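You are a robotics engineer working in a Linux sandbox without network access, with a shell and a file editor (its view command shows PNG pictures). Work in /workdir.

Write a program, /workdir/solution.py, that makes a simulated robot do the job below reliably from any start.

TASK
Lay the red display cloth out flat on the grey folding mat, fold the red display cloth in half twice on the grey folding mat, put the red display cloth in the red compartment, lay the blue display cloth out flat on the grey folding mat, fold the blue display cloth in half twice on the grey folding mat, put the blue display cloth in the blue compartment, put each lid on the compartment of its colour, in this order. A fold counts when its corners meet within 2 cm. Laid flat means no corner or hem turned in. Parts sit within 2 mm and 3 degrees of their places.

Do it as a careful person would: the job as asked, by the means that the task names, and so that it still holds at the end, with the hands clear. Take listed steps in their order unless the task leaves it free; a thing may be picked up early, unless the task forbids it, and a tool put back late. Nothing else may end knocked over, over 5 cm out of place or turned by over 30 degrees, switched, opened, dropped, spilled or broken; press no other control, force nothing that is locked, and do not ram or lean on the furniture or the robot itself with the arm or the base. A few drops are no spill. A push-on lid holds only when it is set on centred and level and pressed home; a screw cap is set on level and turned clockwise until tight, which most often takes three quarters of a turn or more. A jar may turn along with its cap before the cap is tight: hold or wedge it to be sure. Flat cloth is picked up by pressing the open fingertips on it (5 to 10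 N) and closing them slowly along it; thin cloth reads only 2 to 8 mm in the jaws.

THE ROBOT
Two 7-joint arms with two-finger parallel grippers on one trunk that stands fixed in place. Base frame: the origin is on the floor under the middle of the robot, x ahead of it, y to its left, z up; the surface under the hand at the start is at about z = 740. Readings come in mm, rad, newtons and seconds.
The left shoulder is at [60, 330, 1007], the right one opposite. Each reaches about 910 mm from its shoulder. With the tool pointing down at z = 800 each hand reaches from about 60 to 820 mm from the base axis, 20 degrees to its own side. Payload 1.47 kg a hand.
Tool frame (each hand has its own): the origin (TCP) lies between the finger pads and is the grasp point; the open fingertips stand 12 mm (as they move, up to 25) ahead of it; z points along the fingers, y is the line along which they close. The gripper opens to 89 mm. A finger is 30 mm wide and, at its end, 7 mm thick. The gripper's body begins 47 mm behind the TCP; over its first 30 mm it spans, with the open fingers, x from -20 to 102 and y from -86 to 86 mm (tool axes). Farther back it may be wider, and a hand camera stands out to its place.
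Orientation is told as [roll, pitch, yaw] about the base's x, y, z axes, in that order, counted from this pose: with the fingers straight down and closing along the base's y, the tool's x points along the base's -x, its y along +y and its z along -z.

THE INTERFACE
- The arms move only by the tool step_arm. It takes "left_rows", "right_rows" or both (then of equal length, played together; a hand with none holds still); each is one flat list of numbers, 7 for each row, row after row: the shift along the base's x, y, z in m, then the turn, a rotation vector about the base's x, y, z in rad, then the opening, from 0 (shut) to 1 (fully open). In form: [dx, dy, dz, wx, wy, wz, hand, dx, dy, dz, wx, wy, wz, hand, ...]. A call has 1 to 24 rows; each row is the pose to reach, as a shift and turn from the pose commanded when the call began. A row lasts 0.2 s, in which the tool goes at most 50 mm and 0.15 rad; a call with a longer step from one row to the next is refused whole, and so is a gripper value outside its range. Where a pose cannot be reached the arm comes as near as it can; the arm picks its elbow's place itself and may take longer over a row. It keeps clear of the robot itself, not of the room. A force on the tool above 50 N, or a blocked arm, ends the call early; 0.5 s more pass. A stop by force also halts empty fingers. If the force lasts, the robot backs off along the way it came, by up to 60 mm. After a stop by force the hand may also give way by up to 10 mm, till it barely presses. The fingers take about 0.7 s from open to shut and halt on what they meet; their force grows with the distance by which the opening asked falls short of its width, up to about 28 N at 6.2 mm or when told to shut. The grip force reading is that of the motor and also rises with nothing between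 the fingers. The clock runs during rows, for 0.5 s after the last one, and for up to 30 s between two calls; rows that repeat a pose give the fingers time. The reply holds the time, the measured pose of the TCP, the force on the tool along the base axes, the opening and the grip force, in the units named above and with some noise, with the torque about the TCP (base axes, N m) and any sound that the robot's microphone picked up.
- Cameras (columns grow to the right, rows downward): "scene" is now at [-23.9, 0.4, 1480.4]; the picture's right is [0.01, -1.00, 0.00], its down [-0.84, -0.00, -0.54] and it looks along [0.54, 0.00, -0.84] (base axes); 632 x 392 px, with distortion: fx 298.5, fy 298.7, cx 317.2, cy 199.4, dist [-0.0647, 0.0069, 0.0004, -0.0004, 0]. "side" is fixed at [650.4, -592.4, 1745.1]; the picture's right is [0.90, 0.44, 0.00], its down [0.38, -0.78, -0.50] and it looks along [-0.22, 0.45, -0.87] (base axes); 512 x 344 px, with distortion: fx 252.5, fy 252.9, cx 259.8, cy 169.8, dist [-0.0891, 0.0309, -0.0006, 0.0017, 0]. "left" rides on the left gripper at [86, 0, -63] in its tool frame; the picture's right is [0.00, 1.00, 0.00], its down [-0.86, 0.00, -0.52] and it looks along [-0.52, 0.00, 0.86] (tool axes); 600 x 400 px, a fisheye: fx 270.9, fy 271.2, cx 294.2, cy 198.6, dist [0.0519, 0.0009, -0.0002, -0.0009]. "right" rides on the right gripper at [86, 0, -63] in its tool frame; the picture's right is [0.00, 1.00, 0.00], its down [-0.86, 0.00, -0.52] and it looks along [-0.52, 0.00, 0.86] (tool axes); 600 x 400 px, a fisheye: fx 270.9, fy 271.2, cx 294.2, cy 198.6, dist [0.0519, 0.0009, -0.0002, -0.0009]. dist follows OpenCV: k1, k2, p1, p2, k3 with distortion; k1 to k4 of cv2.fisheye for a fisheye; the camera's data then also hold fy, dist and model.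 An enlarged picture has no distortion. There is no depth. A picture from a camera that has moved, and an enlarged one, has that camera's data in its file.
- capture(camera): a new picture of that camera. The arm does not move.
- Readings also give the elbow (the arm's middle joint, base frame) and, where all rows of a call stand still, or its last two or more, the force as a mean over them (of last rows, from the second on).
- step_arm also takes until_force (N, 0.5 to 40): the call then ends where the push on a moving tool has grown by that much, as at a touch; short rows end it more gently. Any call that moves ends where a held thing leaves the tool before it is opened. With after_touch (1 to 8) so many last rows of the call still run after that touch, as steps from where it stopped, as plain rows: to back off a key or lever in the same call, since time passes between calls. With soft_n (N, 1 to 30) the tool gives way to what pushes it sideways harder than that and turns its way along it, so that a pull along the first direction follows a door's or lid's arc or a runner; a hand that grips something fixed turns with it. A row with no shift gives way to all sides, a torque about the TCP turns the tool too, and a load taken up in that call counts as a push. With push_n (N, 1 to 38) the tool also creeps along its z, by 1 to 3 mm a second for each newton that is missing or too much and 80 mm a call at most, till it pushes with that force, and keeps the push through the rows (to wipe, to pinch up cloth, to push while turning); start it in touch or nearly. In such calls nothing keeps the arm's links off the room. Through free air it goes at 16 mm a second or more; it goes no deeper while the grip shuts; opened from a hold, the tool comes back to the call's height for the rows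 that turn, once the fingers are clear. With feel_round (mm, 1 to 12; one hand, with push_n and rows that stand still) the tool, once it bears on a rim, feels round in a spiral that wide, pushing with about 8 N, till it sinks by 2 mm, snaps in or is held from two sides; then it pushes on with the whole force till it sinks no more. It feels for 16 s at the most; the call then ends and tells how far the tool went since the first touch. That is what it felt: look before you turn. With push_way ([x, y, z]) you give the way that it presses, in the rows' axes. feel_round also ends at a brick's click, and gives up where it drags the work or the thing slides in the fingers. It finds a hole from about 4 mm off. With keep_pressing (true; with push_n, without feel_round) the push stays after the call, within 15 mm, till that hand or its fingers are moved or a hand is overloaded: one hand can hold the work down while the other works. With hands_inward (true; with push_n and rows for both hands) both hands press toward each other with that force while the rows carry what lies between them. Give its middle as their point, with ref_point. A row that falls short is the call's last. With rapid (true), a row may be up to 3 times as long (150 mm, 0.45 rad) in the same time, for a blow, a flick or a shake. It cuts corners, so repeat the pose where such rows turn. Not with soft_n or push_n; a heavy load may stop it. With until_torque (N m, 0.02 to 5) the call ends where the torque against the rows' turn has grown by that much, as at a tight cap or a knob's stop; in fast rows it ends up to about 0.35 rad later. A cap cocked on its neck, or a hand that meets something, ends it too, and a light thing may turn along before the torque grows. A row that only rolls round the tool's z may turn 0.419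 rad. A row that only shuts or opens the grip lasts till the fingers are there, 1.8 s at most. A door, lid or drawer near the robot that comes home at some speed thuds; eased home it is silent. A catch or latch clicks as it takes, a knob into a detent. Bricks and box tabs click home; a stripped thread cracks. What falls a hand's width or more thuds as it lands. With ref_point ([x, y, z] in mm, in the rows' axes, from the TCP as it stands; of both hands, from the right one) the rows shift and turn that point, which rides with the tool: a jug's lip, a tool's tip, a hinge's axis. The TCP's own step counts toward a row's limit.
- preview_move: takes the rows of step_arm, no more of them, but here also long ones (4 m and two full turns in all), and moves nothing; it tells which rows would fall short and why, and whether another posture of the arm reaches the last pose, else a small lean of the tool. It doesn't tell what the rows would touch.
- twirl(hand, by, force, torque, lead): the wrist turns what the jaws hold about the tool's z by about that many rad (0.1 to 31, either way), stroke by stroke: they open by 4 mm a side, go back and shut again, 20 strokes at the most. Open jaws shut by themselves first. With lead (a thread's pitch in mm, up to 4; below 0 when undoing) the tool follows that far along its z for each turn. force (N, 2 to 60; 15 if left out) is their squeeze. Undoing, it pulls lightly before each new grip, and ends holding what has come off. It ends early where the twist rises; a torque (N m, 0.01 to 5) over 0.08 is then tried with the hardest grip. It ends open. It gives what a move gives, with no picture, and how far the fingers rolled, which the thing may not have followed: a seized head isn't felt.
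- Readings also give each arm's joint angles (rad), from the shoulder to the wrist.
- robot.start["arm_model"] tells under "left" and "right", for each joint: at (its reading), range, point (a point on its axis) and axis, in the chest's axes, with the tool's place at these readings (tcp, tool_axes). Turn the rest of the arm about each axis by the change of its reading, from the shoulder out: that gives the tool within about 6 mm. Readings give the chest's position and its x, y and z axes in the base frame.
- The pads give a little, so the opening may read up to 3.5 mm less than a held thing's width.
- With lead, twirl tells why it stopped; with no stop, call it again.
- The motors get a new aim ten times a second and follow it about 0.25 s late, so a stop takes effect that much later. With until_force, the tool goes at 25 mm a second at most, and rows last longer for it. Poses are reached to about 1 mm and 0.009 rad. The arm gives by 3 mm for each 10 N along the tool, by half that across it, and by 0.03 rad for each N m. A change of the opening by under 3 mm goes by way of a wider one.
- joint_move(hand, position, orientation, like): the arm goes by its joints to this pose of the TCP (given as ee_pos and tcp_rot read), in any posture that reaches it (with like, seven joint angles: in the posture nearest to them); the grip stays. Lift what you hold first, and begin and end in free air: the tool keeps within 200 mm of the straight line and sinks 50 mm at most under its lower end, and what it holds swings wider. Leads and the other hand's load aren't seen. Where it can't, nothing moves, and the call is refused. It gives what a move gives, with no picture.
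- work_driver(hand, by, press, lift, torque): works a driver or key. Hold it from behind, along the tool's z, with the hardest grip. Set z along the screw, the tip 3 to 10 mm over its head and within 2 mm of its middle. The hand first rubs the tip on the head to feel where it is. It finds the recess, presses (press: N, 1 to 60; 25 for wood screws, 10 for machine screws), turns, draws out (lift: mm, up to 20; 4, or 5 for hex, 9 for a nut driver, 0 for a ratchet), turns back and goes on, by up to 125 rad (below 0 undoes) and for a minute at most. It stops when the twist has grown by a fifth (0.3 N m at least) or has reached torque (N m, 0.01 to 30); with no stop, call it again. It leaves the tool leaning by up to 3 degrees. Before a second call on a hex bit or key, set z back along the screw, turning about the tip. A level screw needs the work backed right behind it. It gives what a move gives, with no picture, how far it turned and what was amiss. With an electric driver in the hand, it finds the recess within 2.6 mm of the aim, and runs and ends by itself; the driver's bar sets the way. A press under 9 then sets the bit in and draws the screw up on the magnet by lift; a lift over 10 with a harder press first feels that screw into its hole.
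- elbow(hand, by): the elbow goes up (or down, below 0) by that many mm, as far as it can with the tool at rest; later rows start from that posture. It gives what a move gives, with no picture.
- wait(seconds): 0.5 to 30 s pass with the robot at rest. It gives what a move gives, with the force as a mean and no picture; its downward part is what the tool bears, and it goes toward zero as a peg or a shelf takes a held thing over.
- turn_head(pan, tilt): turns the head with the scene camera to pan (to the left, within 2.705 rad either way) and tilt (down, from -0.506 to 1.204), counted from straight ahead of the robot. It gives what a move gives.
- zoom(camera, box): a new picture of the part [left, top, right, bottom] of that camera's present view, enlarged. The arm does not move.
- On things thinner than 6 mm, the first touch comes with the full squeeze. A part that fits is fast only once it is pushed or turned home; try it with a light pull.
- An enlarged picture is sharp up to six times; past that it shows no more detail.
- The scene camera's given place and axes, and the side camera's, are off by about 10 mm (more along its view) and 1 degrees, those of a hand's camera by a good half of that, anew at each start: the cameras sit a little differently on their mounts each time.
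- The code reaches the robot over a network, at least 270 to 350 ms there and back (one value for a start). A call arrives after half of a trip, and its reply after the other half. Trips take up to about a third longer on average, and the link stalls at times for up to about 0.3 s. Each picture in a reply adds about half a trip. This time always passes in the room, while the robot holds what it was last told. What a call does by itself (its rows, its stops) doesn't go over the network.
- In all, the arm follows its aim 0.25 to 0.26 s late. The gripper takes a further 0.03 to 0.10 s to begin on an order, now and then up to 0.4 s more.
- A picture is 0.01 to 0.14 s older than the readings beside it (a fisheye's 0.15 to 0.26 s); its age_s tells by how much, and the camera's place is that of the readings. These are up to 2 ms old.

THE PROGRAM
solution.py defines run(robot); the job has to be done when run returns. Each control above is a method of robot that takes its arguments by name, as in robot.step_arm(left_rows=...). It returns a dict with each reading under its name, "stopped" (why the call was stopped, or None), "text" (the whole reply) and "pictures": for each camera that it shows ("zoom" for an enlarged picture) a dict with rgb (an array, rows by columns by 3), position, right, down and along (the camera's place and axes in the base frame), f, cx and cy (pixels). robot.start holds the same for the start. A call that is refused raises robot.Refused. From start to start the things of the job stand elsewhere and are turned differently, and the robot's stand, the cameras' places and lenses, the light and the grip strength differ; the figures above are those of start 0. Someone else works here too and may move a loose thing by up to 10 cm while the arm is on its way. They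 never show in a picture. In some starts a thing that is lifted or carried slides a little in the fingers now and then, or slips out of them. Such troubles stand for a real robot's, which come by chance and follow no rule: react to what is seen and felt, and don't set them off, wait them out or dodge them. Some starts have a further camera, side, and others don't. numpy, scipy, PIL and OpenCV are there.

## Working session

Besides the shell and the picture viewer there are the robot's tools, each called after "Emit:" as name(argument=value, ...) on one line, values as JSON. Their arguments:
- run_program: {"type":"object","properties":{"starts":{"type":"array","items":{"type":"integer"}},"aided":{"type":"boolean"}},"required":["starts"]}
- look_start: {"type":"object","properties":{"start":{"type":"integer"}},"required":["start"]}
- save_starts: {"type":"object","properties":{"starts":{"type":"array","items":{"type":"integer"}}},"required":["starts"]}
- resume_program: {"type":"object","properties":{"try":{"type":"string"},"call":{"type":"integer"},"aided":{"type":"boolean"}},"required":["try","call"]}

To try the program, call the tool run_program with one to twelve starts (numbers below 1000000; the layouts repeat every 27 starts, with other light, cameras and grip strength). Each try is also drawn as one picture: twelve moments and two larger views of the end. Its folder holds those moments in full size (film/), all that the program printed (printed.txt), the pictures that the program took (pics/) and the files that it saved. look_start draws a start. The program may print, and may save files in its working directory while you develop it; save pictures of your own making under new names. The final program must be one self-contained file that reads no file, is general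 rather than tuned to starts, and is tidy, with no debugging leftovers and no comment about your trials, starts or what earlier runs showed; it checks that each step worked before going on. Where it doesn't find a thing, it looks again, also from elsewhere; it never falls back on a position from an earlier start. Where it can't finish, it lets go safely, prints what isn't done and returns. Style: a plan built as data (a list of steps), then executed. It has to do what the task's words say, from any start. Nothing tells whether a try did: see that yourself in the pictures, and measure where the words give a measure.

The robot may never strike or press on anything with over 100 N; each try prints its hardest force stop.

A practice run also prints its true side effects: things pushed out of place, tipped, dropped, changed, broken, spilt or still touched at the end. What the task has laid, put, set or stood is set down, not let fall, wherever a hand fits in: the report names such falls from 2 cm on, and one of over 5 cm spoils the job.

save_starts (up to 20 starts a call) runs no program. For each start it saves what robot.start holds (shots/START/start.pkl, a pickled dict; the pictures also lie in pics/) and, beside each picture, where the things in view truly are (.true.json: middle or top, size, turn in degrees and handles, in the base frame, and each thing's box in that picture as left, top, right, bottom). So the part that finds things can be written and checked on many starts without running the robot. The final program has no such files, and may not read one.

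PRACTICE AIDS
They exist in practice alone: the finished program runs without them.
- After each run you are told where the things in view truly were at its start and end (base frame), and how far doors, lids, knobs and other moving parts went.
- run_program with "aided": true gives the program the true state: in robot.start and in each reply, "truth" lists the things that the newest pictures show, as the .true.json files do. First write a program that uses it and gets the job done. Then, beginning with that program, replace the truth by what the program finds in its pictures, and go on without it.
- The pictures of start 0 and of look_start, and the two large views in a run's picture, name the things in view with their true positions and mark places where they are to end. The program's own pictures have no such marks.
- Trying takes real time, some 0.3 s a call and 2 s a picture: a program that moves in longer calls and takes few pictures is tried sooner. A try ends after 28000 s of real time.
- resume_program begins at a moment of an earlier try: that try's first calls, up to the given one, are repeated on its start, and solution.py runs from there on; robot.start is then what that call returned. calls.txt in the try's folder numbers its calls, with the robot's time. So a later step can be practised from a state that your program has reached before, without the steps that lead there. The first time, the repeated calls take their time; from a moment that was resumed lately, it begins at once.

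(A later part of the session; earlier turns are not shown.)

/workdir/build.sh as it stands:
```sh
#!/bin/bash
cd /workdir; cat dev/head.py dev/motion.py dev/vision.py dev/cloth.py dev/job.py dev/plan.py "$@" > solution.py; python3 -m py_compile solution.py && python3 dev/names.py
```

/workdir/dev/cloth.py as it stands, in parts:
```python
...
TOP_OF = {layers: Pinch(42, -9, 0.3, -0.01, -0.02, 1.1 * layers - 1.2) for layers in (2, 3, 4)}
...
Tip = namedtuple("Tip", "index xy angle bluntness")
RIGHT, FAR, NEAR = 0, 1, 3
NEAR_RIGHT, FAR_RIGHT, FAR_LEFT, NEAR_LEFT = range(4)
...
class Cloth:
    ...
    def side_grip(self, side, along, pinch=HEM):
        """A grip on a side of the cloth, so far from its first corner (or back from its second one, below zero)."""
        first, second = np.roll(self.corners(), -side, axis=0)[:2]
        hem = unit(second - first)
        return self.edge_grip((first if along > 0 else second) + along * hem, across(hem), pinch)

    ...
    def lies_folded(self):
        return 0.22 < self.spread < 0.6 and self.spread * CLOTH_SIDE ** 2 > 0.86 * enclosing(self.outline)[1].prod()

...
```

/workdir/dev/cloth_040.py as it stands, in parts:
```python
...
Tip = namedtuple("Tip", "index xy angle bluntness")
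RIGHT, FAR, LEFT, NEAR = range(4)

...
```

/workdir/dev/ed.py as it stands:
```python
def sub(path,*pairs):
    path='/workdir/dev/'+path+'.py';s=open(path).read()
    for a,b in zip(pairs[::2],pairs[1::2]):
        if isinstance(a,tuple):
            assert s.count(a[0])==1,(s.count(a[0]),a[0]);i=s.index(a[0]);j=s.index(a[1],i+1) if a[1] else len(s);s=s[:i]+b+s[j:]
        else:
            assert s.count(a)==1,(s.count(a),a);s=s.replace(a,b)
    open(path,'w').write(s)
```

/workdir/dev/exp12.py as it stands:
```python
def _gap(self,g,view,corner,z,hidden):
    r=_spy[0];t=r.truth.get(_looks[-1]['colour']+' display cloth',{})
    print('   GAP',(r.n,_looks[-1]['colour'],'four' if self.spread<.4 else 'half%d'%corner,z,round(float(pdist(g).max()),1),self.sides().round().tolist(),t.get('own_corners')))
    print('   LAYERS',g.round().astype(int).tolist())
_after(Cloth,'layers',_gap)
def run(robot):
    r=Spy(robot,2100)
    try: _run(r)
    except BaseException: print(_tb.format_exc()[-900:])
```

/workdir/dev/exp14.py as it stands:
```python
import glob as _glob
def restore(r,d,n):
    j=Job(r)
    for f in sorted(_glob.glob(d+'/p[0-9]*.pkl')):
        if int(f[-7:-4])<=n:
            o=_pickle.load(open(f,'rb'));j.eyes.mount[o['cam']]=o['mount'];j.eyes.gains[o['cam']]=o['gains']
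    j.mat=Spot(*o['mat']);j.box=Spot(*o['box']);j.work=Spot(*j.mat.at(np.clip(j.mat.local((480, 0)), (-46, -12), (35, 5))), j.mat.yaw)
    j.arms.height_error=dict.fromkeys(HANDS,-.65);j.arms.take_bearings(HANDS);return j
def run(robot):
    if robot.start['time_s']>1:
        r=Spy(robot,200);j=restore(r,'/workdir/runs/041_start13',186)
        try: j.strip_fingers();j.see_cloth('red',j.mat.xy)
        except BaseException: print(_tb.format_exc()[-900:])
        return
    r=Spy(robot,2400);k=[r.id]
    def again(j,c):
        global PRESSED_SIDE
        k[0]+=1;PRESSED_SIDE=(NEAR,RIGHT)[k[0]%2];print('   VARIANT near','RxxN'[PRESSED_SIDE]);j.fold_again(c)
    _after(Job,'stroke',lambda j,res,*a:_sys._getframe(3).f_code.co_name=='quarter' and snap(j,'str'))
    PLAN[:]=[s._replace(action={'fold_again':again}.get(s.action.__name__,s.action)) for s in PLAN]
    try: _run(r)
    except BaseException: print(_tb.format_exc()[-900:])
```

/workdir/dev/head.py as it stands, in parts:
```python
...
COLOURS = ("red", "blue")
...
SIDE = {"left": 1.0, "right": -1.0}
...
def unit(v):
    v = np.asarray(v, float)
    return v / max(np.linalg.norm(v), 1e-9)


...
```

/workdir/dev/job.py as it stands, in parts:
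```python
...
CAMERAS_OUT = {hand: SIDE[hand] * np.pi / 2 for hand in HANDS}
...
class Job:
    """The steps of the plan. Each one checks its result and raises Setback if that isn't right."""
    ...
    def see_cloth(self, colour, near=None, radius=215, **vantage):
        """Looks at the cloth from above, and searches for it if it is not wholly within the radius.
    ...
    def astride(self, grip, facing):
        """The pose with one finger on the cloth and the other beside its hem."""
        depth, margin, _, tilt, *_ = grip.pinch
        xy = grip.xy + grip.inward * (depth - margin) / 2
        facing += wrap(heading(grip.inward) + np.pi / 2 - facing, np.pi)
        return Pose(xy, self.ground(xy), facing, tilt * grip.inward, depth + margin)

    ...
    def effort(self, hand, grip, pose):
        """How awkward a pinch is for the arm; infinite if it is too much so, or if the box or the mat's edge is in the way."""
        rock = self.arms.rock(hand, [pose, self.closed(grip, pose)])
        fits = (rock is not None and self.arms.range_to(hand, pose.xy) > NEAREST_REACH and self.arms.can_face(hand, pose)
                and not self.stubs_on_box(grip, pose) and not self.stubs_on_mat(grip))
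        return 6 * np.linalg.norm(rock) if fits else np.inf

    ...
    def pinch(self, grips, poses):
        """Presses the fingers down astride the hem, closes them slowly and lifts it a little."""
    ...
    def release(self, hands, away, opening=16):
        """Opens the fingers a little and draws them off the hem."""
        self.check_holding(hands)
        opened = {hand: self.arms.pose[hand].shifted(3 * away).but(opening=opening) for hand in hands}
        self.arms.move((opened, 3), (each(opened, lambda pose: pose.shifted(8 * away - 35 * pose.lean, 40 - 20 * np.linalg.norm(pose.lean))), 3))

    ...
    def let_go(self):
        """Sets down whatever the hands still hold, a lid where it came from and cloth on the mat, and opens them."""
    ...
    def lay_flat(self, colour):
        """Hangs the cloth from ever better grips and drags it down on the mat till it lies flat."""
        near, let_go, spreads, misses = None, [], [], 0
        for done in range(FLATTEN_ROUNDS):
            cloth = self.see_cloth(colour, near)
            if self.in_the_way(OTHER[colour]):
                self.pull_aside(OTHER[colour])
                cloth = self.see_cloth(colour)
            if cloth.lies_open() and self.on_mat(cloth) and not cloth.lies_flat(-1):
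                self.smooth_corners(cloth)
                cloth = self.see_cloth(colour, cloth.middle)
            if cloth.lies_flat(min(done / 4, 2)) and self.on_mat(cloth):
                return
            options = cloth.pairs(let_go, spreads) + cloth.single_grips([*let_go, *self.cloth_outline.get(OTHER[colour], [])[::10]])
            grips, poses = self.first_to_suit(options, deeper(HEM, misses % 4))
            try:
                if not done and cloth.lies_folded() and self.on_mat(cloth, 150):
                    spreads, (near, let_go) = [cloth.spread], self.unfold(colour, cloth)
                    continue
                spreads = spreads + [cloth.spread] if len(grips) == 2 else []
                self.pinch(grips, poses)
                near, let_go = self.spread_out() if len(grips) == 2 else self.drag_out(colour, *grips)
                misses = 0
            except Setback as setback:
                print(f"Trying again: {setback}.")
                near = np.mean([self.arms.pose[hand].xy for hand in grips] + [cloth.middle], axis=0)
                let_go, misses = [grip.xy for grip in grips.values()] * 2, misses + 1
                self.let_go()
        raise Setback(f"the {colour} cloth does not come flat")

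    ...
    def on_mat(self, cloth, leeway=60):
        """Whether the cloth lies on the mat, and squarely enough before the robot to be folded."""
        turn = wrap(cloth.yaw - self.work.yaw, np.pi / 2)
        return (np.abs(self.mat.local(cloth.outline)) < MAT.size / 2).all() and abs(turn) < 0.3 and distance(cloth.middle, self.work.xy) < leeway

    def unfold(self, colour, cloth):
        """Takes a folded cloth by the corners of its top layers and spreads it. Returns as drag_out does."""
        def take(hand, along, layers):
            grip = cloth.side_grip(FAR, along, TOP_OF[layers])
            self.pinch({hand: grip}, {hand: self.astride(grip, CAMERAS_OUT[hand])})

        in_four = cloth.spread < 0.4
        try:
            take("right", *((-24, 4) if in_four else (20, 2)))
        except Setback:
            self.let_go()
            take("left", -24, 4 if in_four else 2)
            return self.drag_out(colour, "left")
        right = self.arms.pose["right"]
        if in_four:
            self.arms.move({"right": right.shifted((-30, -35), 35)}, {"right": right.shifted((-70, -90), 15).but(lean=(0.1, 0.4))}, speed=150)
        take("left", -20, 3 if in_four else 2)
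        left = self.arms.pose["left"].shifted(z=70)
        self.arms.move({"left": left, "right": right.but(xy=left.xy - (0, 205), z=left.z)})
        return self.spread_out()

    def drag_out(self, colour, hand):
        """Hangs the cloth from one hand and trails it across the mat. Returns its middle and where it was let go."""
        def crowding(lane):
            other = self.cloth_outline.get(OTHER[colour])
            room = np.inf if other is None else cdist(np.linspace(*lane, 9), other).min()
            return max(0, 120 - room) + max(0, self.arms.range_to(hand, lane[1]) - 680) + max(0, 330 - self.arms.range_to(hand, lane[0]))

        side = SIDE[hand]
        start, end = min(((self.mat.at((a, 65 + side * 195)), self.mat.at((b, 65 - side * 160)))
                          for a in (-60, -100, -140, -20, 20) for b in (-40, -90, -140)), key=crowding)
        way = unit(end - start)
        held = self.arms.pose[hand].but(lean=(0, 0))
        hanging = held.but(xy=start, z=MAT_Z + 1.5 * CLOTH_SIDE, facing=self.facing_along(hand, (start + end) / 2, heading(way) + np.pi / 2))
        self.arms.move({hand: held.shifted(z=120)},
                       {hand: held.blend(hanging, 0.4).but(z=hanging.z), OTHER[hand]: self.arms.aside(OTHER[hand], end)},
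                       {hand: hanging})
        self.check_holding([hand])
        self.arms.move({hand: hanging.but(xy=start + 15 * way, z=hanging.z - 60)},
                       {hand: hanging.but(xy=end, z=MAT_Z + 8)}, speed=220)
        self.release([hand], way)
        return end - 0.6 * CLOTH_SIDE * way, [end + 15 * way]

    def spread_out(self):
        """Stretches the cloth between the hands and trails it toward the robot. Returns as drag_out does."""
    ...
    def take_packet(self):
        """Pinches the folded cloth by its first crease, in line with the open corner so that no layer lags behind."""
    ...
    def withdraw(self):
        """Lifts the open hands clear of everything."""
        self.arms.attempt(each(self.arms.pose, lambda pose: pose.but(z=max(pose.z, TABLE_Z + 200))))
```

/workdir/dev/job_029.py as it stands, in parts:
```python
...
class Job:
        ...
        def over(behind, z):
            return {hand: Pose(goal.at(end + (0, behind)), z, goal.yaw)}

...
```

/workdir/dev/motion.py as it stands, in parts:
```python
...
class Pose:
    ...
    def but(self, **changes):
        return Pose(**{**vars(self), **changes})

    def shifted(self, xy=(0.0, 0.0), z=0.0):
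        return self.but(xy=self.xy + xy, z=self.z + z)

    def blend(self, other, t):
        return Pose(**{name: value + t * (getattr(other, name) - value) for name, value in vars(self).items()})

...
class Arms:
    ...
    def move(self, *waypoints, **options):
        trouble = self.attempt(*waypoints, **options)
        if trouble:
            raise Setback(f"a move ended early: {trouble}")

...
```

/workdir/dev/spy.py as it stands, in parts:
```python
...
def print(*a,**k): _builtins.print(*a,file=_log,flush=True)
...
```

```bash
cd /workdir/dev; python3 - <<'E'
from ed import sub
sub('job',('    def unfold(self','    def drag_out('),'''    def unfold(self, colour, cloth):
        """Takes a folded cloth by the two ends of its topmost hem and spreads it. Returns as drag_out does."""
        def take(hand):
            self.pinch({hand: grips[hand]}, {hand: self.astride(grips[hand], 0 if in_four else CAMERAS_OUT[hand])})

        arms, in_four = self.arms, cloth.spread < 0.4
        grips = {hand: cloth.side_grip(LEFT, 19, TOP_OF[layers]) if in_four else cloth.side_grip(FAR, -SIDE[hand] * 17, TOP_OF[2])
                 for hand, layers in (("right", 4), ("left", 3))}
        try:
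            take("right")
        except Setback:
            self.let_go()
            take("left")
            return self.drag_out(colour, "left")
        right = arms.pose["right"].but(facing=CAMERAS_OUT["right"], lean=(0, 0))
        if in_four:
            arms.move({"right": right.blend(arms.pose["right"], 0.6).shifted((-35, -30), 35)},
                      {"right": right.shifted((-80, -80), 15).but(lean=(0.1, 0.35))})
        take("left")
        left = arms.pose["left"].shifted((-50, 0), 70).but(facing=CAMERAS_OUT["left"], lean=(0, 0))
        arms.move({"left": left, "right": right.but(xy=left.xy - (0, 206), z=left.z)})
        return self.spread_out()

''')
sub('cloth','RIGHT, FAR, NEAR = 0, 1, 3','RIGHT, FAR, LEFT, NEAR = range(4)')
E
cd ..; ./build.sh dev/spy.py dev/exp12.py dev/exp15.py; grep -n "def drag_out" dev/job.py; cat > dev/queue.txt <<'E'
044_start13 102 c=j.see_cloth(col,j.cloth.middle);n,l=j.unfold(col,c);j.see_cloth(col,n)
044_start11 89 c=j.see_cloth(col,j.cloth.middle);n,l=j.unfold(col,c);j.see_cloth(col,n)
E
```

```text
394:    def drag_out(self, colour, hand):
```

Emit:
resume_program(try="044_start13", call=102, aided=true)

```text
start 13: the program ran to its end; ended at 333 s after 19 calls; force stops 0; side effects: none; picture: runs/059_start13/film.png
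truly, at the start (base frame, mm): red display cloth middle [338.0, 441.0, 758.0], its own corners [[365.0, 408.0, 742.0], [362.0, 349.0, 763.0], [270.0, 352.0, 741.0], [387.0, 505.0, 770.0]], 25% lying open; grey folding mat top [440.0, 86.0, 742.0], turned -90.0 degrees; red compartment top [337.0, -197.0, 746.0], turned -90.0 degrees; blue display cloth middle [533.0, 361.0, 759.0], its own corners [[490.0, 376.0, 741.0], [501.0, 442.0, 751.0], [634.0, 409.0, 741.0], [497.0, 300.0, 772.0]], 25% lying open; blue compartment top [513.0, -197.0, 746.0], turned -90.0 degrees; red box lid middle [587.0, -450.0, 756.0], turned -159.0 degrees; blue box lid middle [343.0, -453.0, 756.0], turned -101.0 degrees; cloth box middle [425.0, -197.0, 762.0], turned -90.0 degrees
truly, at the end (base frame, mm): red display cloth middle [460.0, 88.0, 744.0], its own corners [[350.0, -56.0, 749.0], [326.0, 191.0, 745.0], [568.0, 231.0, 743.0], [602.0, -22.0, 749.0]], 97% lying open; grey folding mat top [440.0, 86.0, 742.0], turned -90.0 degrees; red compartment top [337.0, -197.0, 746.0], turned -90.0 degrees; blue display cloth middle [533.0, 361.0, 759.0], its own corners [[490.0, 376.0, 741.0], [501.0, 442.0, 751.0], [634.0, 409.0, 741.0], [497.0, 300.0, 772.0]], 25% lying open; blue compartment top [513.0, -197.0, 746.0], turned -90.0 degrees; red box lid middle [587.0, -450.0, 756.0], turned -159.0 degrees; blue box lid middle [343.0, -453.0, 756.0], turned -101.0 degrees
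```

Emit:
resume_program(try="044_start11", call=89, aided=true)

```text
start 11: the program ran to its end; ended at 262 s after 14 calls; force stops 0; side effects: none; picture: runs/060_start11/film.png
truly, at the start (base frame, mm): red display cloth middle [579.0, 381.0, 758.0], its own corners [[613.0, 343.0, 741.0], [596.0, 282.0, 759.0], [541.0, 286.0, 750.0], [571.0, 484.0, 741.0]], 28% lying open; grey folding mat top [640.0, 86.0, 742.0], turned -90.0 degrees; red compartment top [537.0, -197.0, 746.0], turned -90.0 degrees; blue display cloth middle [735.0, 377.0, 758.0], its own corners [[704.0, 401.0, 741.0], [723.0, 464.0, 761.0], [769.0, 482.0, 741.0], [707.0, 312.0, 779.0]], 23% lying open; blue compartment top [713.0, -197.0, 746.0], turned -90.0 degrees; red box lid middle [813.0, -427.0, 756.0], turned 150.0 degrees; blue box lid middle [564.0, -412.0, 756.0], turned -86.0 degrees; cloth box middle [625.0, -197.0, 762.0], turned -90.0 degrees
truly, at the end (base frame, mm): red display cloth middle [572.0, 87.0, 746.0], its own corners [[650.0, 193.0, 743.0], [612.0, -3.0, 750.0], [618.0, -18.0, 753.0], [652.0, 185.0, 743.0]], 42% lying open; grey folding mat top [640.0, 86.0, 742.0], turned -90.0 degrees; red compartment top [537.0, -197.0, 746.0], turned -90.0 degrees; blue display cloth middle [735.0, 377.0, 758.0], its own corners [[704.0, 401.0, 741.0], [723.0, 464.0, 761.0], [769.0, 482.0, 741.0], [707.0, 312.0, 779.0]], 23% lying open; blue compartment top [713.0, -197.0, 746.0], turned -90.0 degrees; red box lid middle [813.0, -427.0, 756.0], turned 150.0 degrees; blue box lid middle [564.0, -412.0, 756.0], turned -86.0 degrees; cloth box middle [625.0, -197.0, 762.0], turned -90.0 degrees
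```

```bash
cd /workdir; for d in runs/059* runs/060*; do cut -c1-200 $d/log.txt; done
```

```text
   EXP 044_start13 102 c=j.see_cloth(col,j.cloth.middle);n,l=j.unfold(col,c);j.see_cloth(col,n)
#1 look_down<see_cloth  r5 t281.4 | L n11 [478.9,548.0,952.5] F[0,0,0] w88.1 g0 j-0.4,0.0,1.1,-0.4 | R n11 [426.7,168.5,1067.0] F[1,0,0] w88.8 g0 j0.3,-0.4,1.6,2.1
#2 look_down<see_cloth zoom['right'] r6 t
   CLOTH red spread 0.27 sides [131. 138. 132. 130.] cut [3. 3. 7. 3.] TRUE 0.27 757.0 [[552, 214, 754], [549, 227, 750], [555, 218, 753], [555, 219, 744]]
#3 pinch<take  r8 t285.2 | L n12 [479.2,602.2,952.4] F[0,0,0] w88.1 g0 j-0.4,0.1,1.1,-0.5 | R n12 [540.8,203.7,789.4] F[0,1,0] w32.3 g0 j0.4,-0.5,1.2,0.9
#4 pinch<take  r16 t289.4 | R n17 [538.6,207.6,773.1] F[0,-2,4] w6.5 g11 j0.4,-0.5,1.1,0.9
#5 pinch<take  r35 t296.7 | R n6 [537.4,205.6,794.3] F[0,0,0] w2.1 g28 j0.4,-0.4,1.2,0.9
#6 unfold  r44 t300.3 | R n13 [458.1,116.8,813.9] F[-1,0,1] w2.3 g28 j0.4,0.0,0.3,2.3
#7 pinch<take  r50 t304.1 | L n11 [540.3,200.5,787.5] F[1,0,0] w33.1 g0 j-0.1,0.0,0.7,0.4
#8 pinch<take  r60 t308.4 | L n17 [537.3,208.2,770.9] F[0,-1,2] w2.9 g4 j-0.1,0.0,0.6,0.4
#9 pinch<take  r74 t315.9 | L n6 [537.6,206.9,793.1] F[0,1,0] w2.9 g4 j-0.1,0.0,0.7,0.4
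#10 unfold  r82 t319.2 | L n11 [485.8,206.2,863.5] F[1,0,0] w2.9 g3 j-0.2,0.0,0.8,1.8 | R n11 [487.6,-0.2,863.0] F[0,0,-1] w2.3 g28 j0.3,-0.1,0.9,2.3
#11 spread_out<unfold  r88 t321.6 | L n8 [469.5,173.9,1046.3] F[0,1,-1] w2.9 g4 j-0.2,-0.0,1.3,2.0 | R n8 [472.0,-25.3,1046.2] F[1,0,0] w2.3 g28 j0.3,-0.0,1.3,2.2
#12 spread_out<unfold [2.5] r91 t323.8 | L n19 [470.0,193.3,1046.2] F[0,-2,0] w2.9 g3 j-0.2,-0.0,1.3,1.9 | R n19 [473.0,-44.7,1047.0] F[0,1,0] w2.3 g28 j0.2,-0.0,1.3,2.2 !! stopped in row 7 (left hand
#13 spread_out<unfold  r101 t328.2 | L n18 [369.6,187.7,782.0] F[1,1,0] w2.9 g4 j-0.1,-0.0,0.5,2.0 | R n18 [371.7,-42.7,781.2] F[0,1,-1] w2.3 g28 j0.2,-0.1,0.5,2.4
#14 release<spread_out  r104 t330.4 | L n6 [358.9,188.4,822.9] F[0,0,-1] w15.7 g0 j-0.1,-0.0,0.6,2.1 | R n6 [358.1,-41.5,821.5] F[0,0,0] w15.9 g0 j0.3,-0.0,0.6,2.4
#15 look_down<see_cloth  r105 t332.8 | L n8 [458.4,474.0,950.7] F[0,0,-1] w88.4 g0 j-0.6,-0.1,1.0,1.3 | R n8 [423.3,130.2,1063.2] F[0,0,0] w88.8 g0 j0.4,-0.4,1.7,2.1
#16 look_down<see_cloth zoom['right'] r106 t
   CLOTH red spread 1.03 sides [257. 257. 248. 259.] cut [1. 1. 2. 9.] TRUE 0.97 757.0 [[350, -56, 749], [326, 191, 745], [568, 231, 743], [602, -22, 749]]
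   EXP 044_start11 89 c=j.see_cloth(col,j.cloth.middle);n,l=j.unfold(col,c);j.see_cloth(col,n)
#1 look_down<see_cloth  r4 t237.8 | L n2 [573.6,139.6,1065.2] F[0,0,0] w89.1 g0 j0.3,-0.2,1.1,0.5 | R n2 [480.8,-254.9,952.6] F[0,0,0] w89.0 g0 j-0.5,-0.1,1.0,1.8
#2 look_down<see_cloth zoom['left'] r4 t
   CLOTH red spread 0.28 sides [132. 133. 136. 129.] cut [3. 2. 8. 3.] TRUE 0.27 758.0 [[700, 212, 752], [689, 219, 749], [688, 214, 752], [697, 214, 743]]
#3 let_go<unfold  r6 t240.5 | L n3 [572.9,139.9,1068.0] F[0,0,-1] w89.1 g0 j0.3,-0.1,1.1,0.5 | R n3 [481.0,-254.8,956.5] F[0,0,0] w89.0 g0 j-0.5,-0.1,1.1,1.8
#4 pinch<take  r7 t243.3 | L n9 [686.4,191.5,785.3] F[-1,1,0] w33.5 g0 j0.2,-0.2,0.9,0.4 | R n9 [481.1,-254.9,952.8] F[0,0,-1] w89.0 g0 j-0.5,-0.1,1.0,1.8
#5 pinch<take  r15 t247.5 | L n17 [687.1,199.5,772.7] F[-2,-1,4] w4.5 g4 j0.2,-0.2,0.9,0.4
#6 pinch<take  r22 t249.8 | L n6 [686.6,198.4,794.5] F[-1,1,0] w3.4 g28 j0.2,-0.2,1.0,0.4
#7 drag_out<unfold  r35 t252.8 | L n11 [582.8,346.5,1143.6] F[1,0,-1] w3.4 g28 j0.2,-0.0,1.7,0.0 | R n11 [479.9,-407.8,951.5] F[-2,0,0] w89.0 g0 j-0.7,-0.1,1.0,1.5
#8 drag_out<unfold  r48 t256.2 | L n13 [601.6,-10.4,778.4] F[-1,-1,6] w3.4 g28 j0.3,-0.3,0.9,0.8
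#9 release<drag_out  r52 t258.4 | L n6 [602.4,-19.1,815.8] F[-1,0,0] w15.4 g0 j0.3,-0.3,1.0,0.8
#10 look_down<see_cloth  r54 t261.4 | L n7 [528.4,138.8,1065.3] F[-1,0,0] w88.6 g0 j0.3,-0.1,1.1,0.5 | R n7 [479.8,-407.7,951.5] F[0,0,0] w89.0 g0 j-0.7,-0.1,1.0,1.5
#11 look_down<see_cloth zoom['left'] r55 t
   CLOTH red spread 0.43 sides [139. 236. 129. 200.] cut [20.  6.  5.  3.] TRUE 0.42 771.0 [[650, 193, 743], [612, -3, 750], [618, -18, 753], [652, 185, 743]]
```

```bash
cd /workdir/dev; python3 - <<'E'
from ed import sub
sub('job',('    def unfold(self','    def drag_out('),'''    def unfold(self, cloth):
        """Takes a folded cloth by the two ends of its topmost hem and spreads it, or first pulls it within reach for that."""
        arms, in_four = self.arms, cloth.spread < 0.4
        grips = {hand: cloth.side_grip(LEFT, 19, TOP_OF[layers]) if in_four else cloth.side_grip(FAR, -SIDE[hand] * 17, TOP_OF[2])
                 for hand, layers in (("right", 4), ("left", 3))}
        poses = {hand: self.astride(grip, 0 if in_four else CAMERAS_OUT[hand]) for hand, grip in grips.items()}
        if not in_four:
            self.pinch(grips, poses)
            return self.spread_out()
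        if self.effort("right", grips["right"], poses["right"]) == np.inf:
            pull = -120 * self.take_packet().inward
            arms.move({"right": arms.pose["right"].shifted(pull, -8)}, speed=150)
            self.release(["right"], unit(pull), 22)
            return cloth.middle + pull, []
        self.pinch(grips, {"right": poses["right"]})
        right = arms.pose["right"].but(facing=CAMERAS_OUT["right"], lean=(0, 0))
        arms.move({"right": right.blend(arms.pose["right"], 0.6).shifted((-35, -30), 35)},
                  {"right": right.shifted((-80, -80), 15).but(lean=(0.1, 0.35))})
        self.pinch(grips, {"left": poses["left"]})
        left = arms.pose["left"].shifted((-50, 0), 70).but(facing=CAMERAS_OUT["left"], lean=(0, 0))
        arms.move({"left": left, "right": right.but(xy=left.xy - (0, 206), z=left.z)})
        return self.spread_out()

''','if not done and cloth.lies_folded() and self.on_mat(cloth, 150):','if done < 2 and cloth.lies_folded() and self.on_mat(cloth, 150):',
'self.unfold(colour, cloth)','self.unfold(cloth)')
E
cd ..; cat dev/f6.py; python3 dev/f6.py runs/044* | cut -c1-220
```

```text
import sys,re,numpy as np
np.set_printoptions(precision=1,suppress=True,linewidth=200)
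from scipy.spatial.distance import pdist
A=[];B=[]
for d in sys.argv[1:]:
    order=None;st=0
    for l in open(d+'/log.txt'):
        if l[0]=='#': n=int(l.split()[0][1:])
        if 'pinch<fold_over' in l: w=[float(x) for x in re.findall(r' w([\d.]+)',l)];hand=re.findall(r'\| (.) ',l)
        if re.match(r'#\d+ fold_over<',l) and ' w' in l: w2=[float(x) for x in re.findall(r' w([\d.]+)',l)]
        if 'release<fold_over' in l: st=len(w);snap=None
        if l.startswith('   SNAP') and "'str'" in l: snap=np.array(eval(l[8:])[3])[order]
        if l.startswith('   CLOTH') and '[[' in l:
            last=np.array(eval(l[l.index('[['):]))
            if st==2: c=half=last[order];A.append([*c[1]-c[0],*c[2]-c[3],*w2])
            if st==1:
                c=last[order];s=c if snap is None else snap;B.append([*c[1]-c[0],*s[2]-s[0],*s[3]-s[0]]);print(d[6:].replace('start',''),n,hand[0],w,w2,'R',half[2]-half[3],'L',half[1]-half[0],'len',(half[:2].mean(0)-half[2:].mean(0))[:2],'mid',(s[2:].mean(0)-s[:2].mean(0))[:2],'L3-4',s[2]-s[3],'%.0f'%pdist(c).max())
            st=0
        if l.startswith('Done: lay'): order=[np.argmax(last[:,:2]@v) for v in((1,1),(-1,1),(-1,-1),(1,-1))]
for X in A,B: X=np.array(X);print(len(X),np.median(X,0),'sd',X.std(0))
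44_10 124 L [4.3] [4.1] R [-3  2 16] L [ 0 -3  2] len [ -5.5 252.5] mid [-4.  -9.5] L3-4 [ -4.  18. -18.] 25
44_10 248 R [4.3] [4.3] R [-11   2  14] L [ 9 -7  6] len [-28.  246.5] mid [ 10.5 -11. ] L3-4 [-21.  20. -14.] 35
44_11 83 L [4.0] [3.5] R [0 1 2] L [ 0 -1 12] len [-14. 255.] mid [-9.   2.5] L3-4 [ 2.  7. -8.] 14
44_11 268 L [4.7] [4.5] R [-2  5  9] L [-4 -1 13] len [-21. 252.] mid [-7.5  3.5] L3-4 [ -4.   5. -11.] 17
44_13 96 L [4.1] [4.0] R [2 5 5] L [-2 -1 11] len [-28. 252.] mid [-7.   0.5] L3-4 [  2.  16. -13.] 14
44_13 204 L [4.0] [3.4] R [12  2  3] L [-3  0  3] len [ -7.5 253. ] mid [5.  6.5] L3-4 [ 8. 14. -8.] 19
44_13 300 L [3.7] [3.7] R [3 4 1] L [-1 -6  8] len [ -3. 250.] mid [-4.  -2.5] L3-4 [ 8.  6. -1.] 11
44_15 94 L [3.2] [3.2] R [-10   2   4] L [ 1 -2  1] len [  1.5 255. ] mid [ 4.  -2.5] L3-4 [-7. 13. -5.] 14
44_15 263 R [3.6] [3.6] R [12  7  4] L [-3 -4  7] len [-15.5 248.5] mid [ 1.5 -3.5] L3-4 [  6.   9. -12.] 31
44_16 100 R [3.4] [3.1] R [-5 -3  0] L [ 4 -4  7] len [-13.5 252.5] mid [-7.5  0.5] L3-4 [-4.  8.  1.] 15
44_18 97 L [4.6] [4.1] R [-4  1  9] L [ 3 -9 11] len [ 13.5 251. ] mid [3.5 7.5] L3-4 [ -4.   3. -11.] 16
44_18 165 L [4.1] [4.1] R [8 8 1] L [4 3 4] len [ 10.  251.5] mid [-3.  8.] L3-4 [ 2.  6. -7.] 13
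44_18 259 L [7.4] [3.2] R [-4  5  1] L [2 9 6] len [ -4. 248.] mid [-11.   9.] L3-4 [-10.  12.   2.] 25
44_18 351 L [4.8] [4.4] R [-12   6  10] L [-6  0  5] len [ -1. 253.] mid [-0.5  0. ] L3-4 [-11.   6.  -8.] 16
44_21 121 L [4.4] [4.8] R [-5  4 12] L [-7 -4  4] len [  3. 254.] mid [-10.5   9.5] L3-4 [ -6.  10. -23.] 22
44_21 262 L [4.7] [4.1] R [-3 -2  0] L [10 -6 -1] len [ -6.5 252. ] mid [-15.5  27. ] L3-4 [-14.  11.  -7.] 43
44_21 334 L [4.4] [3.9] R [-5  2  0] L [ 4 -7 -2] len [  2.5 249.5] mid [-3.5 14. ] L3-4 [-8.  4. -4.] 20
44_23 169 L [4.3] [4.1] R [ 3  6 12] L [-9  1  6] len [ -2.  251.5] mid [-4.5 11. ] L3-4 [  0.   7. -10.] 19
44_23 257 L [4.6] [4.0] R [3 5 4] L [-3 -1 11] len [ -6. 253.] mid [-11.5   0.5] L3-4 [-5. 14. -6.] 20
44_7 96 L [7.8] [4.5] R [-4  1  2] L [ 3 -2 12] len [ 14.5 253.5] mid [-7.5 24. ] L3-4 [ 6. -2. -2.] 28
44_7 215 R [3.4] [2.8] R [3 9 8] L [ 3 -1  8] len [  3. 251.] mid [ -6.  -37.5] L3-4 [29. 90. -8.] 99
44_7 328 L [3.4] [3.4] R [-7  2  7] L [-5 -3  6] len [ 17.  250.5] mid [13.  1.] L3-4 [ 10.  -6. -12.] 35
44_8 216 L [4.0] [3.7] R [16  5 -3] L [ 6 -5 10] len [  2. 250.] mid [-9.  2.] L3-4 [ 4. 15. -1.] 17
44_9 224 L [3.6] [3.6] R [ 1 -2  6] L [  5 -11   1] len [  3.  249.5] mid [-12.5   5. ] L3-4 [  2.  20. -15.] 25
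29 [ 0.  -3.   6.   0.   2.   4.   2.3  2. ] sd [7.1 4.7 4.7 8.9 3.5 5.6 0.4 0.5]
24 [ 1.5 -2.   3.  -6.   7.   4.  -4.5 -2.5 11.5] sd [ 4.6  3.5  3.1  8.6  8.3  4.2  8.8 19.6  5.6]
```

```bash
cd /workdir/dev; cat > plan.py <<'E'


# ---------------------------------------------------------------- the plan

# back tells how many steps to go back when the cloth has come unfolded. After PATIENCE seconds nothing is done over.
Step = namedtuple("Step", "words action arguments tries back")
PATIENCE = 4000

PLAN = [
    Step("find the mat and the box", Job.survey, (), 3, 0),
    *(step for colour in COLOURS for step in (
        Step(f"lay the {colour} cloth out flat on the mat", Job.lay_flat, (colour,), 6, 0),
        Step(f"fold the {colour} cloth in half", Job.fold_once, (colour,), 15, 1),
        Step(f"fold the {colour} cloth in half again", Job.fold_again, (colour,), 15, 2),
        Step(f"put the {colour} cloth in the {colour} compartment", Job.stow, (colour,), 15, 3))),
    *(Step(f"put the {colour} lid on the {colour} compartment", Job.put_lid, (colour,), 6, 0) for colour in COLOURS),
]


def run(robot):
    job, done, setbacks = Job(robot), 0, Counter()
    while done < len(PLAN):
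        step = PLAN[done]
        try:
            step.action(job, *step.arguments)
            print(f"Done: {step.words}.")
            done += 1
        except (Setback, robot.Refused) as setback:
            print(f"Could not {step.words}: {setback}.")
            job.let_go()
            setbacks[step] += 1
            if setbacks[step] == step.tries or (step.action is not Job.put_lid and job.arms.reading["time_s"] > PATIENCE):
                break
            if isinstance(setback, Unfolded):
                done -= step.back
    job.withdraw()
    for step in PLAN[done:]:
        print(f"Not done: {step.words}.")
E
cd ..; ./build.sh; timeout 500 python3 dev/mock.py 2>&1 | tail -30; ./build.sh dev/spy.py dev/exp12.py dev/exp15.py; cat > dev/queue.txt <<'E'
044_start11 89 c=j.see_cloth(col,j.cloth.middle);n,l=j.unfold(c);c=j.see_cloth(col,n);print(c.lies_folded(),j.on_mat(c,150));n,l=j.unfold(c);j.see_cloth(col,n)
E
```

```text
unused ['__init__']
0.0s [469. -36.](640, 86) Traceback (most recent call last):
  File "/workdir/dev/mock.py", line 40, in <module>
    nxt=rect(j.work.xy+(42,0),124,250);j.fold_once('red');j.unfold('red',nxt)
                                                          ~~~~~~~~^^^^^^^^^^^
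TypeError: Job.unfold() takes 2 positional arguments but 3 were given

0.1s [719. -86.](640, 36) Traceback (most recent call last):
  File "/workdir/dev/mock.py", line 40, in <module>
    nxt=rect(j.work.xy+(42,0),124,250);j.fold_once('red');j.unfold('red',nxt)
                                                          ~~~~~~~~^^^^^^^^^^^
TypeError: Job.unfold() takes 2 positional arguments but 3 were given

0.0s [ 669. -169.](590, -64) Traceback (most recent call last):
  File "/workdir/dev/mock.py", line 40, in <module>
    nxt=rect(j.work.xy+(42,0),124,250);j.fold_once('red');j.unfold('red',nxt)
                                                          ~~~~~~~~^^^^^^^^^^^
TypeError: Job.unfold() takes 2 positional arguments but 3 were given

0.0s [ 600. -219.](440, -114) Traceback (most recent call last):
  File "/workdir/dev/mock.py", line 40, in <module>
    nxt=rect(j.work.xy+(42,0),124,250);j.fold_once('red');j.unfold('red',nxt)
                                                          ~~~~~~~~^^^^^^^^^^^
TypeError: Job.unfold() takes 2 positional arguments but 3 were given

0.0s [ 619. -119.](540, -14) Traceback (most recent call last):
  File "/workdir/dev/mock.py", line 40, in <module>
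    nxt=rect(j.work.xy+(42,0),124,250);j.fold_once('red');j.unfold('red',nxt)
                                                          ~~~~~~~~^^^^^^^^^^^
TypeError: Job.unfold() takes 2 positional arguments but 3 were given
```

Emit:
resume_program(try="044_start11", call=89, aided=true)

```text
start 11: the program ran to its end; ended at 308 s after 26 calls; force stops 0; side effects: none; picture: runs/061_start11/film.png
truly, at the start (base frame, mm): red display cloth middle [579.0, 381.0, 758.0], its own corners [[613.0, 343.0, 741.0], [596.0, 282.0, 759.0], [541.0, 286.0, 750.0], [571.0, 484.0, 741.0]], 28% lying open; grey folding mat top [640.0, 86.0, 742.0], turned -90.0 degrees; red compartment top [537.0, -197.0, 746.0], turned -90.0 degrees; blue display cloth middle [735.0, 377.0, 758.0], its own corners [[704.0, 401.0, 741.0], [723.0, 464.0, 761.0], [769.0, 482.0, 741.0], [707.0, 312.0, 779.0]], 23% lying open; blue compartment top [713.0, -197.0, 746.0], turned -90.0 degrees; red box lid middle [813.0, -427.0, 756.0], turned 150.0 degrees; blue box lid middle [564.0, -412.0, 756.0], turned -86.0 degrees; cloth box middle [625.0, -197.0, 762.0], turned -90.0 degrees
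truly, at the end (base frame, mm): red display cloth middle [576.0, 86.0, 744.0], its own corners [[698.0, 218.0, 743.0], [452.0, 206.0, 743.0], [487.0, -39.0, 763.0], [707.0, -37.0, 743.0]], 94% lying open; grey folding mat top [640.0, 86.0, 742.0], turned -90.0 degrees; red compartment top [537.0, -197.0, 746.0], turned -90.0 degrees; blue display cloth middle [735.0, 377.0, 758.0], its own corners [[704.0, 401.0, 741.0], [723.0, 464.0, 761.0], [769.0, 482.0, 741.0], [707.0, 312.0, 779.0]], 23% lying open; blue compartment top [713.0, -197.0, 746.0], turned -90.0 degrees; red box lid middle [813.0, -427.0, 756.0], turned 150.0 degrees; blue box lid middle [564.0, -412.0, 756.0], turned -86.0 degrees
```

```bash
cd /workdir; for d in runs/061*; do cut -c1-200 $d/log.txt; done
```

```text
   EXP 044_start11 89 c=j.see_cloth(col,j.cloth.middle);n,l=j.unfold(c);c=j.see_cloth(col,n);print(c.lies_folded(),j.on_mat(c,150));n,l=j.unfold(c);j.see_cloth(col,n)
#1 look_down<see_cloth  r4 t237.8 | L n2 [573.6,139.6,1065.2] F[0,0,0] w89.1 g0 j0.3,-0.2,1.1,0.5 | R n2 [480.8,-254.9,952.6] F[0,0,0] w89.0 g0 j-0.5,-0.1,1.0,1.8
#2 look_down<see_cloth zoom['left'] r5 t
   CLOTH red spread 0.28 sides [132. 133. 136. 129.] cut [3. 2. 8. 3.] TRUE 0.27 758.0 [[700, 212, 752], [689, 219, 749], [688, 214, 752], [697, 214, 743]]
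#3 pinch<take_packet  r7 t242.5 | L n13 [480.8,574.0,951.2] F[0,0,0] w89.1 g0 j-0.2,0.0,1.1,-0.5 | R n13 [588.4,172.2,786.9] F[1,0,0] w50.6 g0 j-0.2,0.4,1.0,2.0
#4 pinch<take_packet  r19 t247.6 | R n21 [612.6,174.8,771.7] F[-3,-1,8] w9.7 g13 j-0.2,0.4,1.0,2.0
#5 pinch<take_packet  r28 t250.5 | R n6 [618.6,172.4,788.4] F[0,-1,-1] w6.1 g20 j-0.2,0.4,1.0,2.0
#6 unfold  r34 t252.3 | R n5 [500.1,162.0,779.8] F[0,-1,0] w6.1 g19 j-0.2,0.4,0.7,2.0
#7 release<unfold  r39 t254.3 | R n6 [486.4,154.5,817.0] F[0,0,0] w21.6 g0 j-0.2,0.4,0.7,2.1
#8 look_down<see_cloth  r40 t256.6 | L n7 [480.6,574.2,951.2] F[0,0,-1] w89.1 g0 j-0.2,0.0,1.1,-0.5 | R n7 [452.0,158.2,1069.5] F[0,0,1] w88.8 g0 j-0.3,-0.1,1.5,1.9
#9 look_down<see_cloth zoom['right'] r41 t
   CLOTH red spread 0.27 sides [133. 133. 135. 128.] cut [4. 3. 6. 5.] TRUE 0.27 758.0 [[594, 210, 754], [582, 216, 747], [579, 212, 750], [597, 209, 743]]
True True
#10 pinch<unfold  r43 t260.6 | L n12 [480.2,590.1,951.3] F[0,0,0] w89.1 g0 j-0.2,0.0,1.1,-0.5 | R n12 [586.6,190.7,791.4] F[0,-1,0] w32.4 g0 j-0.0,-0.1,1.0,0.7
#11 pinch<unfold  r54 t264.9 | R n17 [584.9,195.7,773.1] F[0,-2,3] w2.7 g9 j-0.0,-0.1,1.0,0.7
#12 pinch<unfold  r75 t271.8 | R n6 [584.7,193.4,796.4] F[-1,0,1] w2.3 g8 j-0.0,-0.1,1.0,0.7
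#13 unfold  r85 t275.4 | R n13 [506.3,106.4,813.3] F[0,0,1] w2.3 g9 j-0.1,0.6,0.5,1.9
#14 pinch<unfold  r91 t278.6 | L n11 [584.1,188.9,785.2] F[0,0,-1] w33.4 g0 j0.1,-0.1,0.7,0.5
#15 pinch<unfold  r101 t282.8 | L n17 [584.5,197.0,770.6] F[-1,-1,0] w3.0 g4 j0.1,-0.1,0.7,0.5
#16 pinch<unfold  r115 t289.6 | L n6 [584.8,194.3,795.0] F[0,1,0] w3.0 g4 j0.1,-0.1,0.7,0.5
#17 unfold  r122 t292.7 | L n11 [534.3,194.3,864.7] F[1,0,1] w3.0 g4 j-0.1,0.0,0.8,1.8 | R n11 [533.7,-12.2,862.3] F[0,0,0] w2.3 g9 j-0.4,0.2,1.0,2.0
#18 spread_out<unfold  r129 t295.3 | L n8 [596.7,173.6,1047.1] F[-1,0,0] w3.0 g4 j-0.1,0.0,1.4,1.8 | R n8 [593.7,-24.5,1045.5] F[0,0,0] w2.3 g9 j-0.4,0.2,1.5,2.0
#19 spread_out<unfold [2.5] r134 t298.2 | L n19 [596.5,208.0,1047.1] F[0,-1,0] w3.0 g5 j-0.1,0.0,1.4,1.8 | R n19 [594.4,-58.1,1046.4] F[0,1,0] w2.3 g9 j-0.4,0.2,1.5,1.9 !! stopped in row 10 (left hand
#20 spread_out<unfold  r146 t302.6 | L n18 [492.8,208.3,782.2] F[0,0,-1] w3.0 g4 j-0.1,0.0,0.6,1.8 | R n18 [492.4,-49.5,781.0] F[0,1,0] w2.3 g9 j-0.3,0.2,0.7,2.0
#21 release<spread_out  r149 t304.6 | L n6 [481.7,209.0,821.8] F[-1,0,-1] w15.9 g0 j-0.1,0.0,0.7,1.8 | R n6 [480.5,-50.3,821.4] F[0,0,0] w16.1 g0 j-0.4,0.2,0.8,2.0
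#22 look_down<see_cloth  r151 t307.0 | L n7 [480.1,480.0,953.6] F[0,0,-1] w88.8 g0 j-0.4,-0.0,1.0,1.2 | R n7 [513.2,108.3,1067.5] F[0,0,0] w88.8 g0 j-0.3,-0.1,1.5,1.9
#23 look_down<see_cloth zoom['right'] r152 t
   CLOTH red spread 0.99 sides [234. 257. 249. 257.] cut [2. 2. 2. 7.] TRUE 0.94 766.0 [[698, 218, 743], [452, 206, 743], [487, -39, 763], [707, -37, 743]]
```

```bash
cd /workdir; sed -i "s/j.unfold('red',/j.unfold(/g" dev/mock.py; ./build.sh; timeout 500 python3 dev/mock.py 2>&1 | tail -12; ./build.sh dev/spy.py dev/exp12.py dev/exp14.py
```

```text
unused ['__init__']
0.0s [600. -36.](440, 86) ok 1331
0.0s [ 605. -169.](490, -64) ok 1403
0.1s [469. -36.](640, 86) ok 1250
0.1s [719. -86.](640, 36) ok 1344
0.0s [ 669. -169.](590, -64) ok 1406
0.0s [ 600. -219.](440, -114) ok 1394
0.0s [ 619. -119.](540, -14) ok 1391
```

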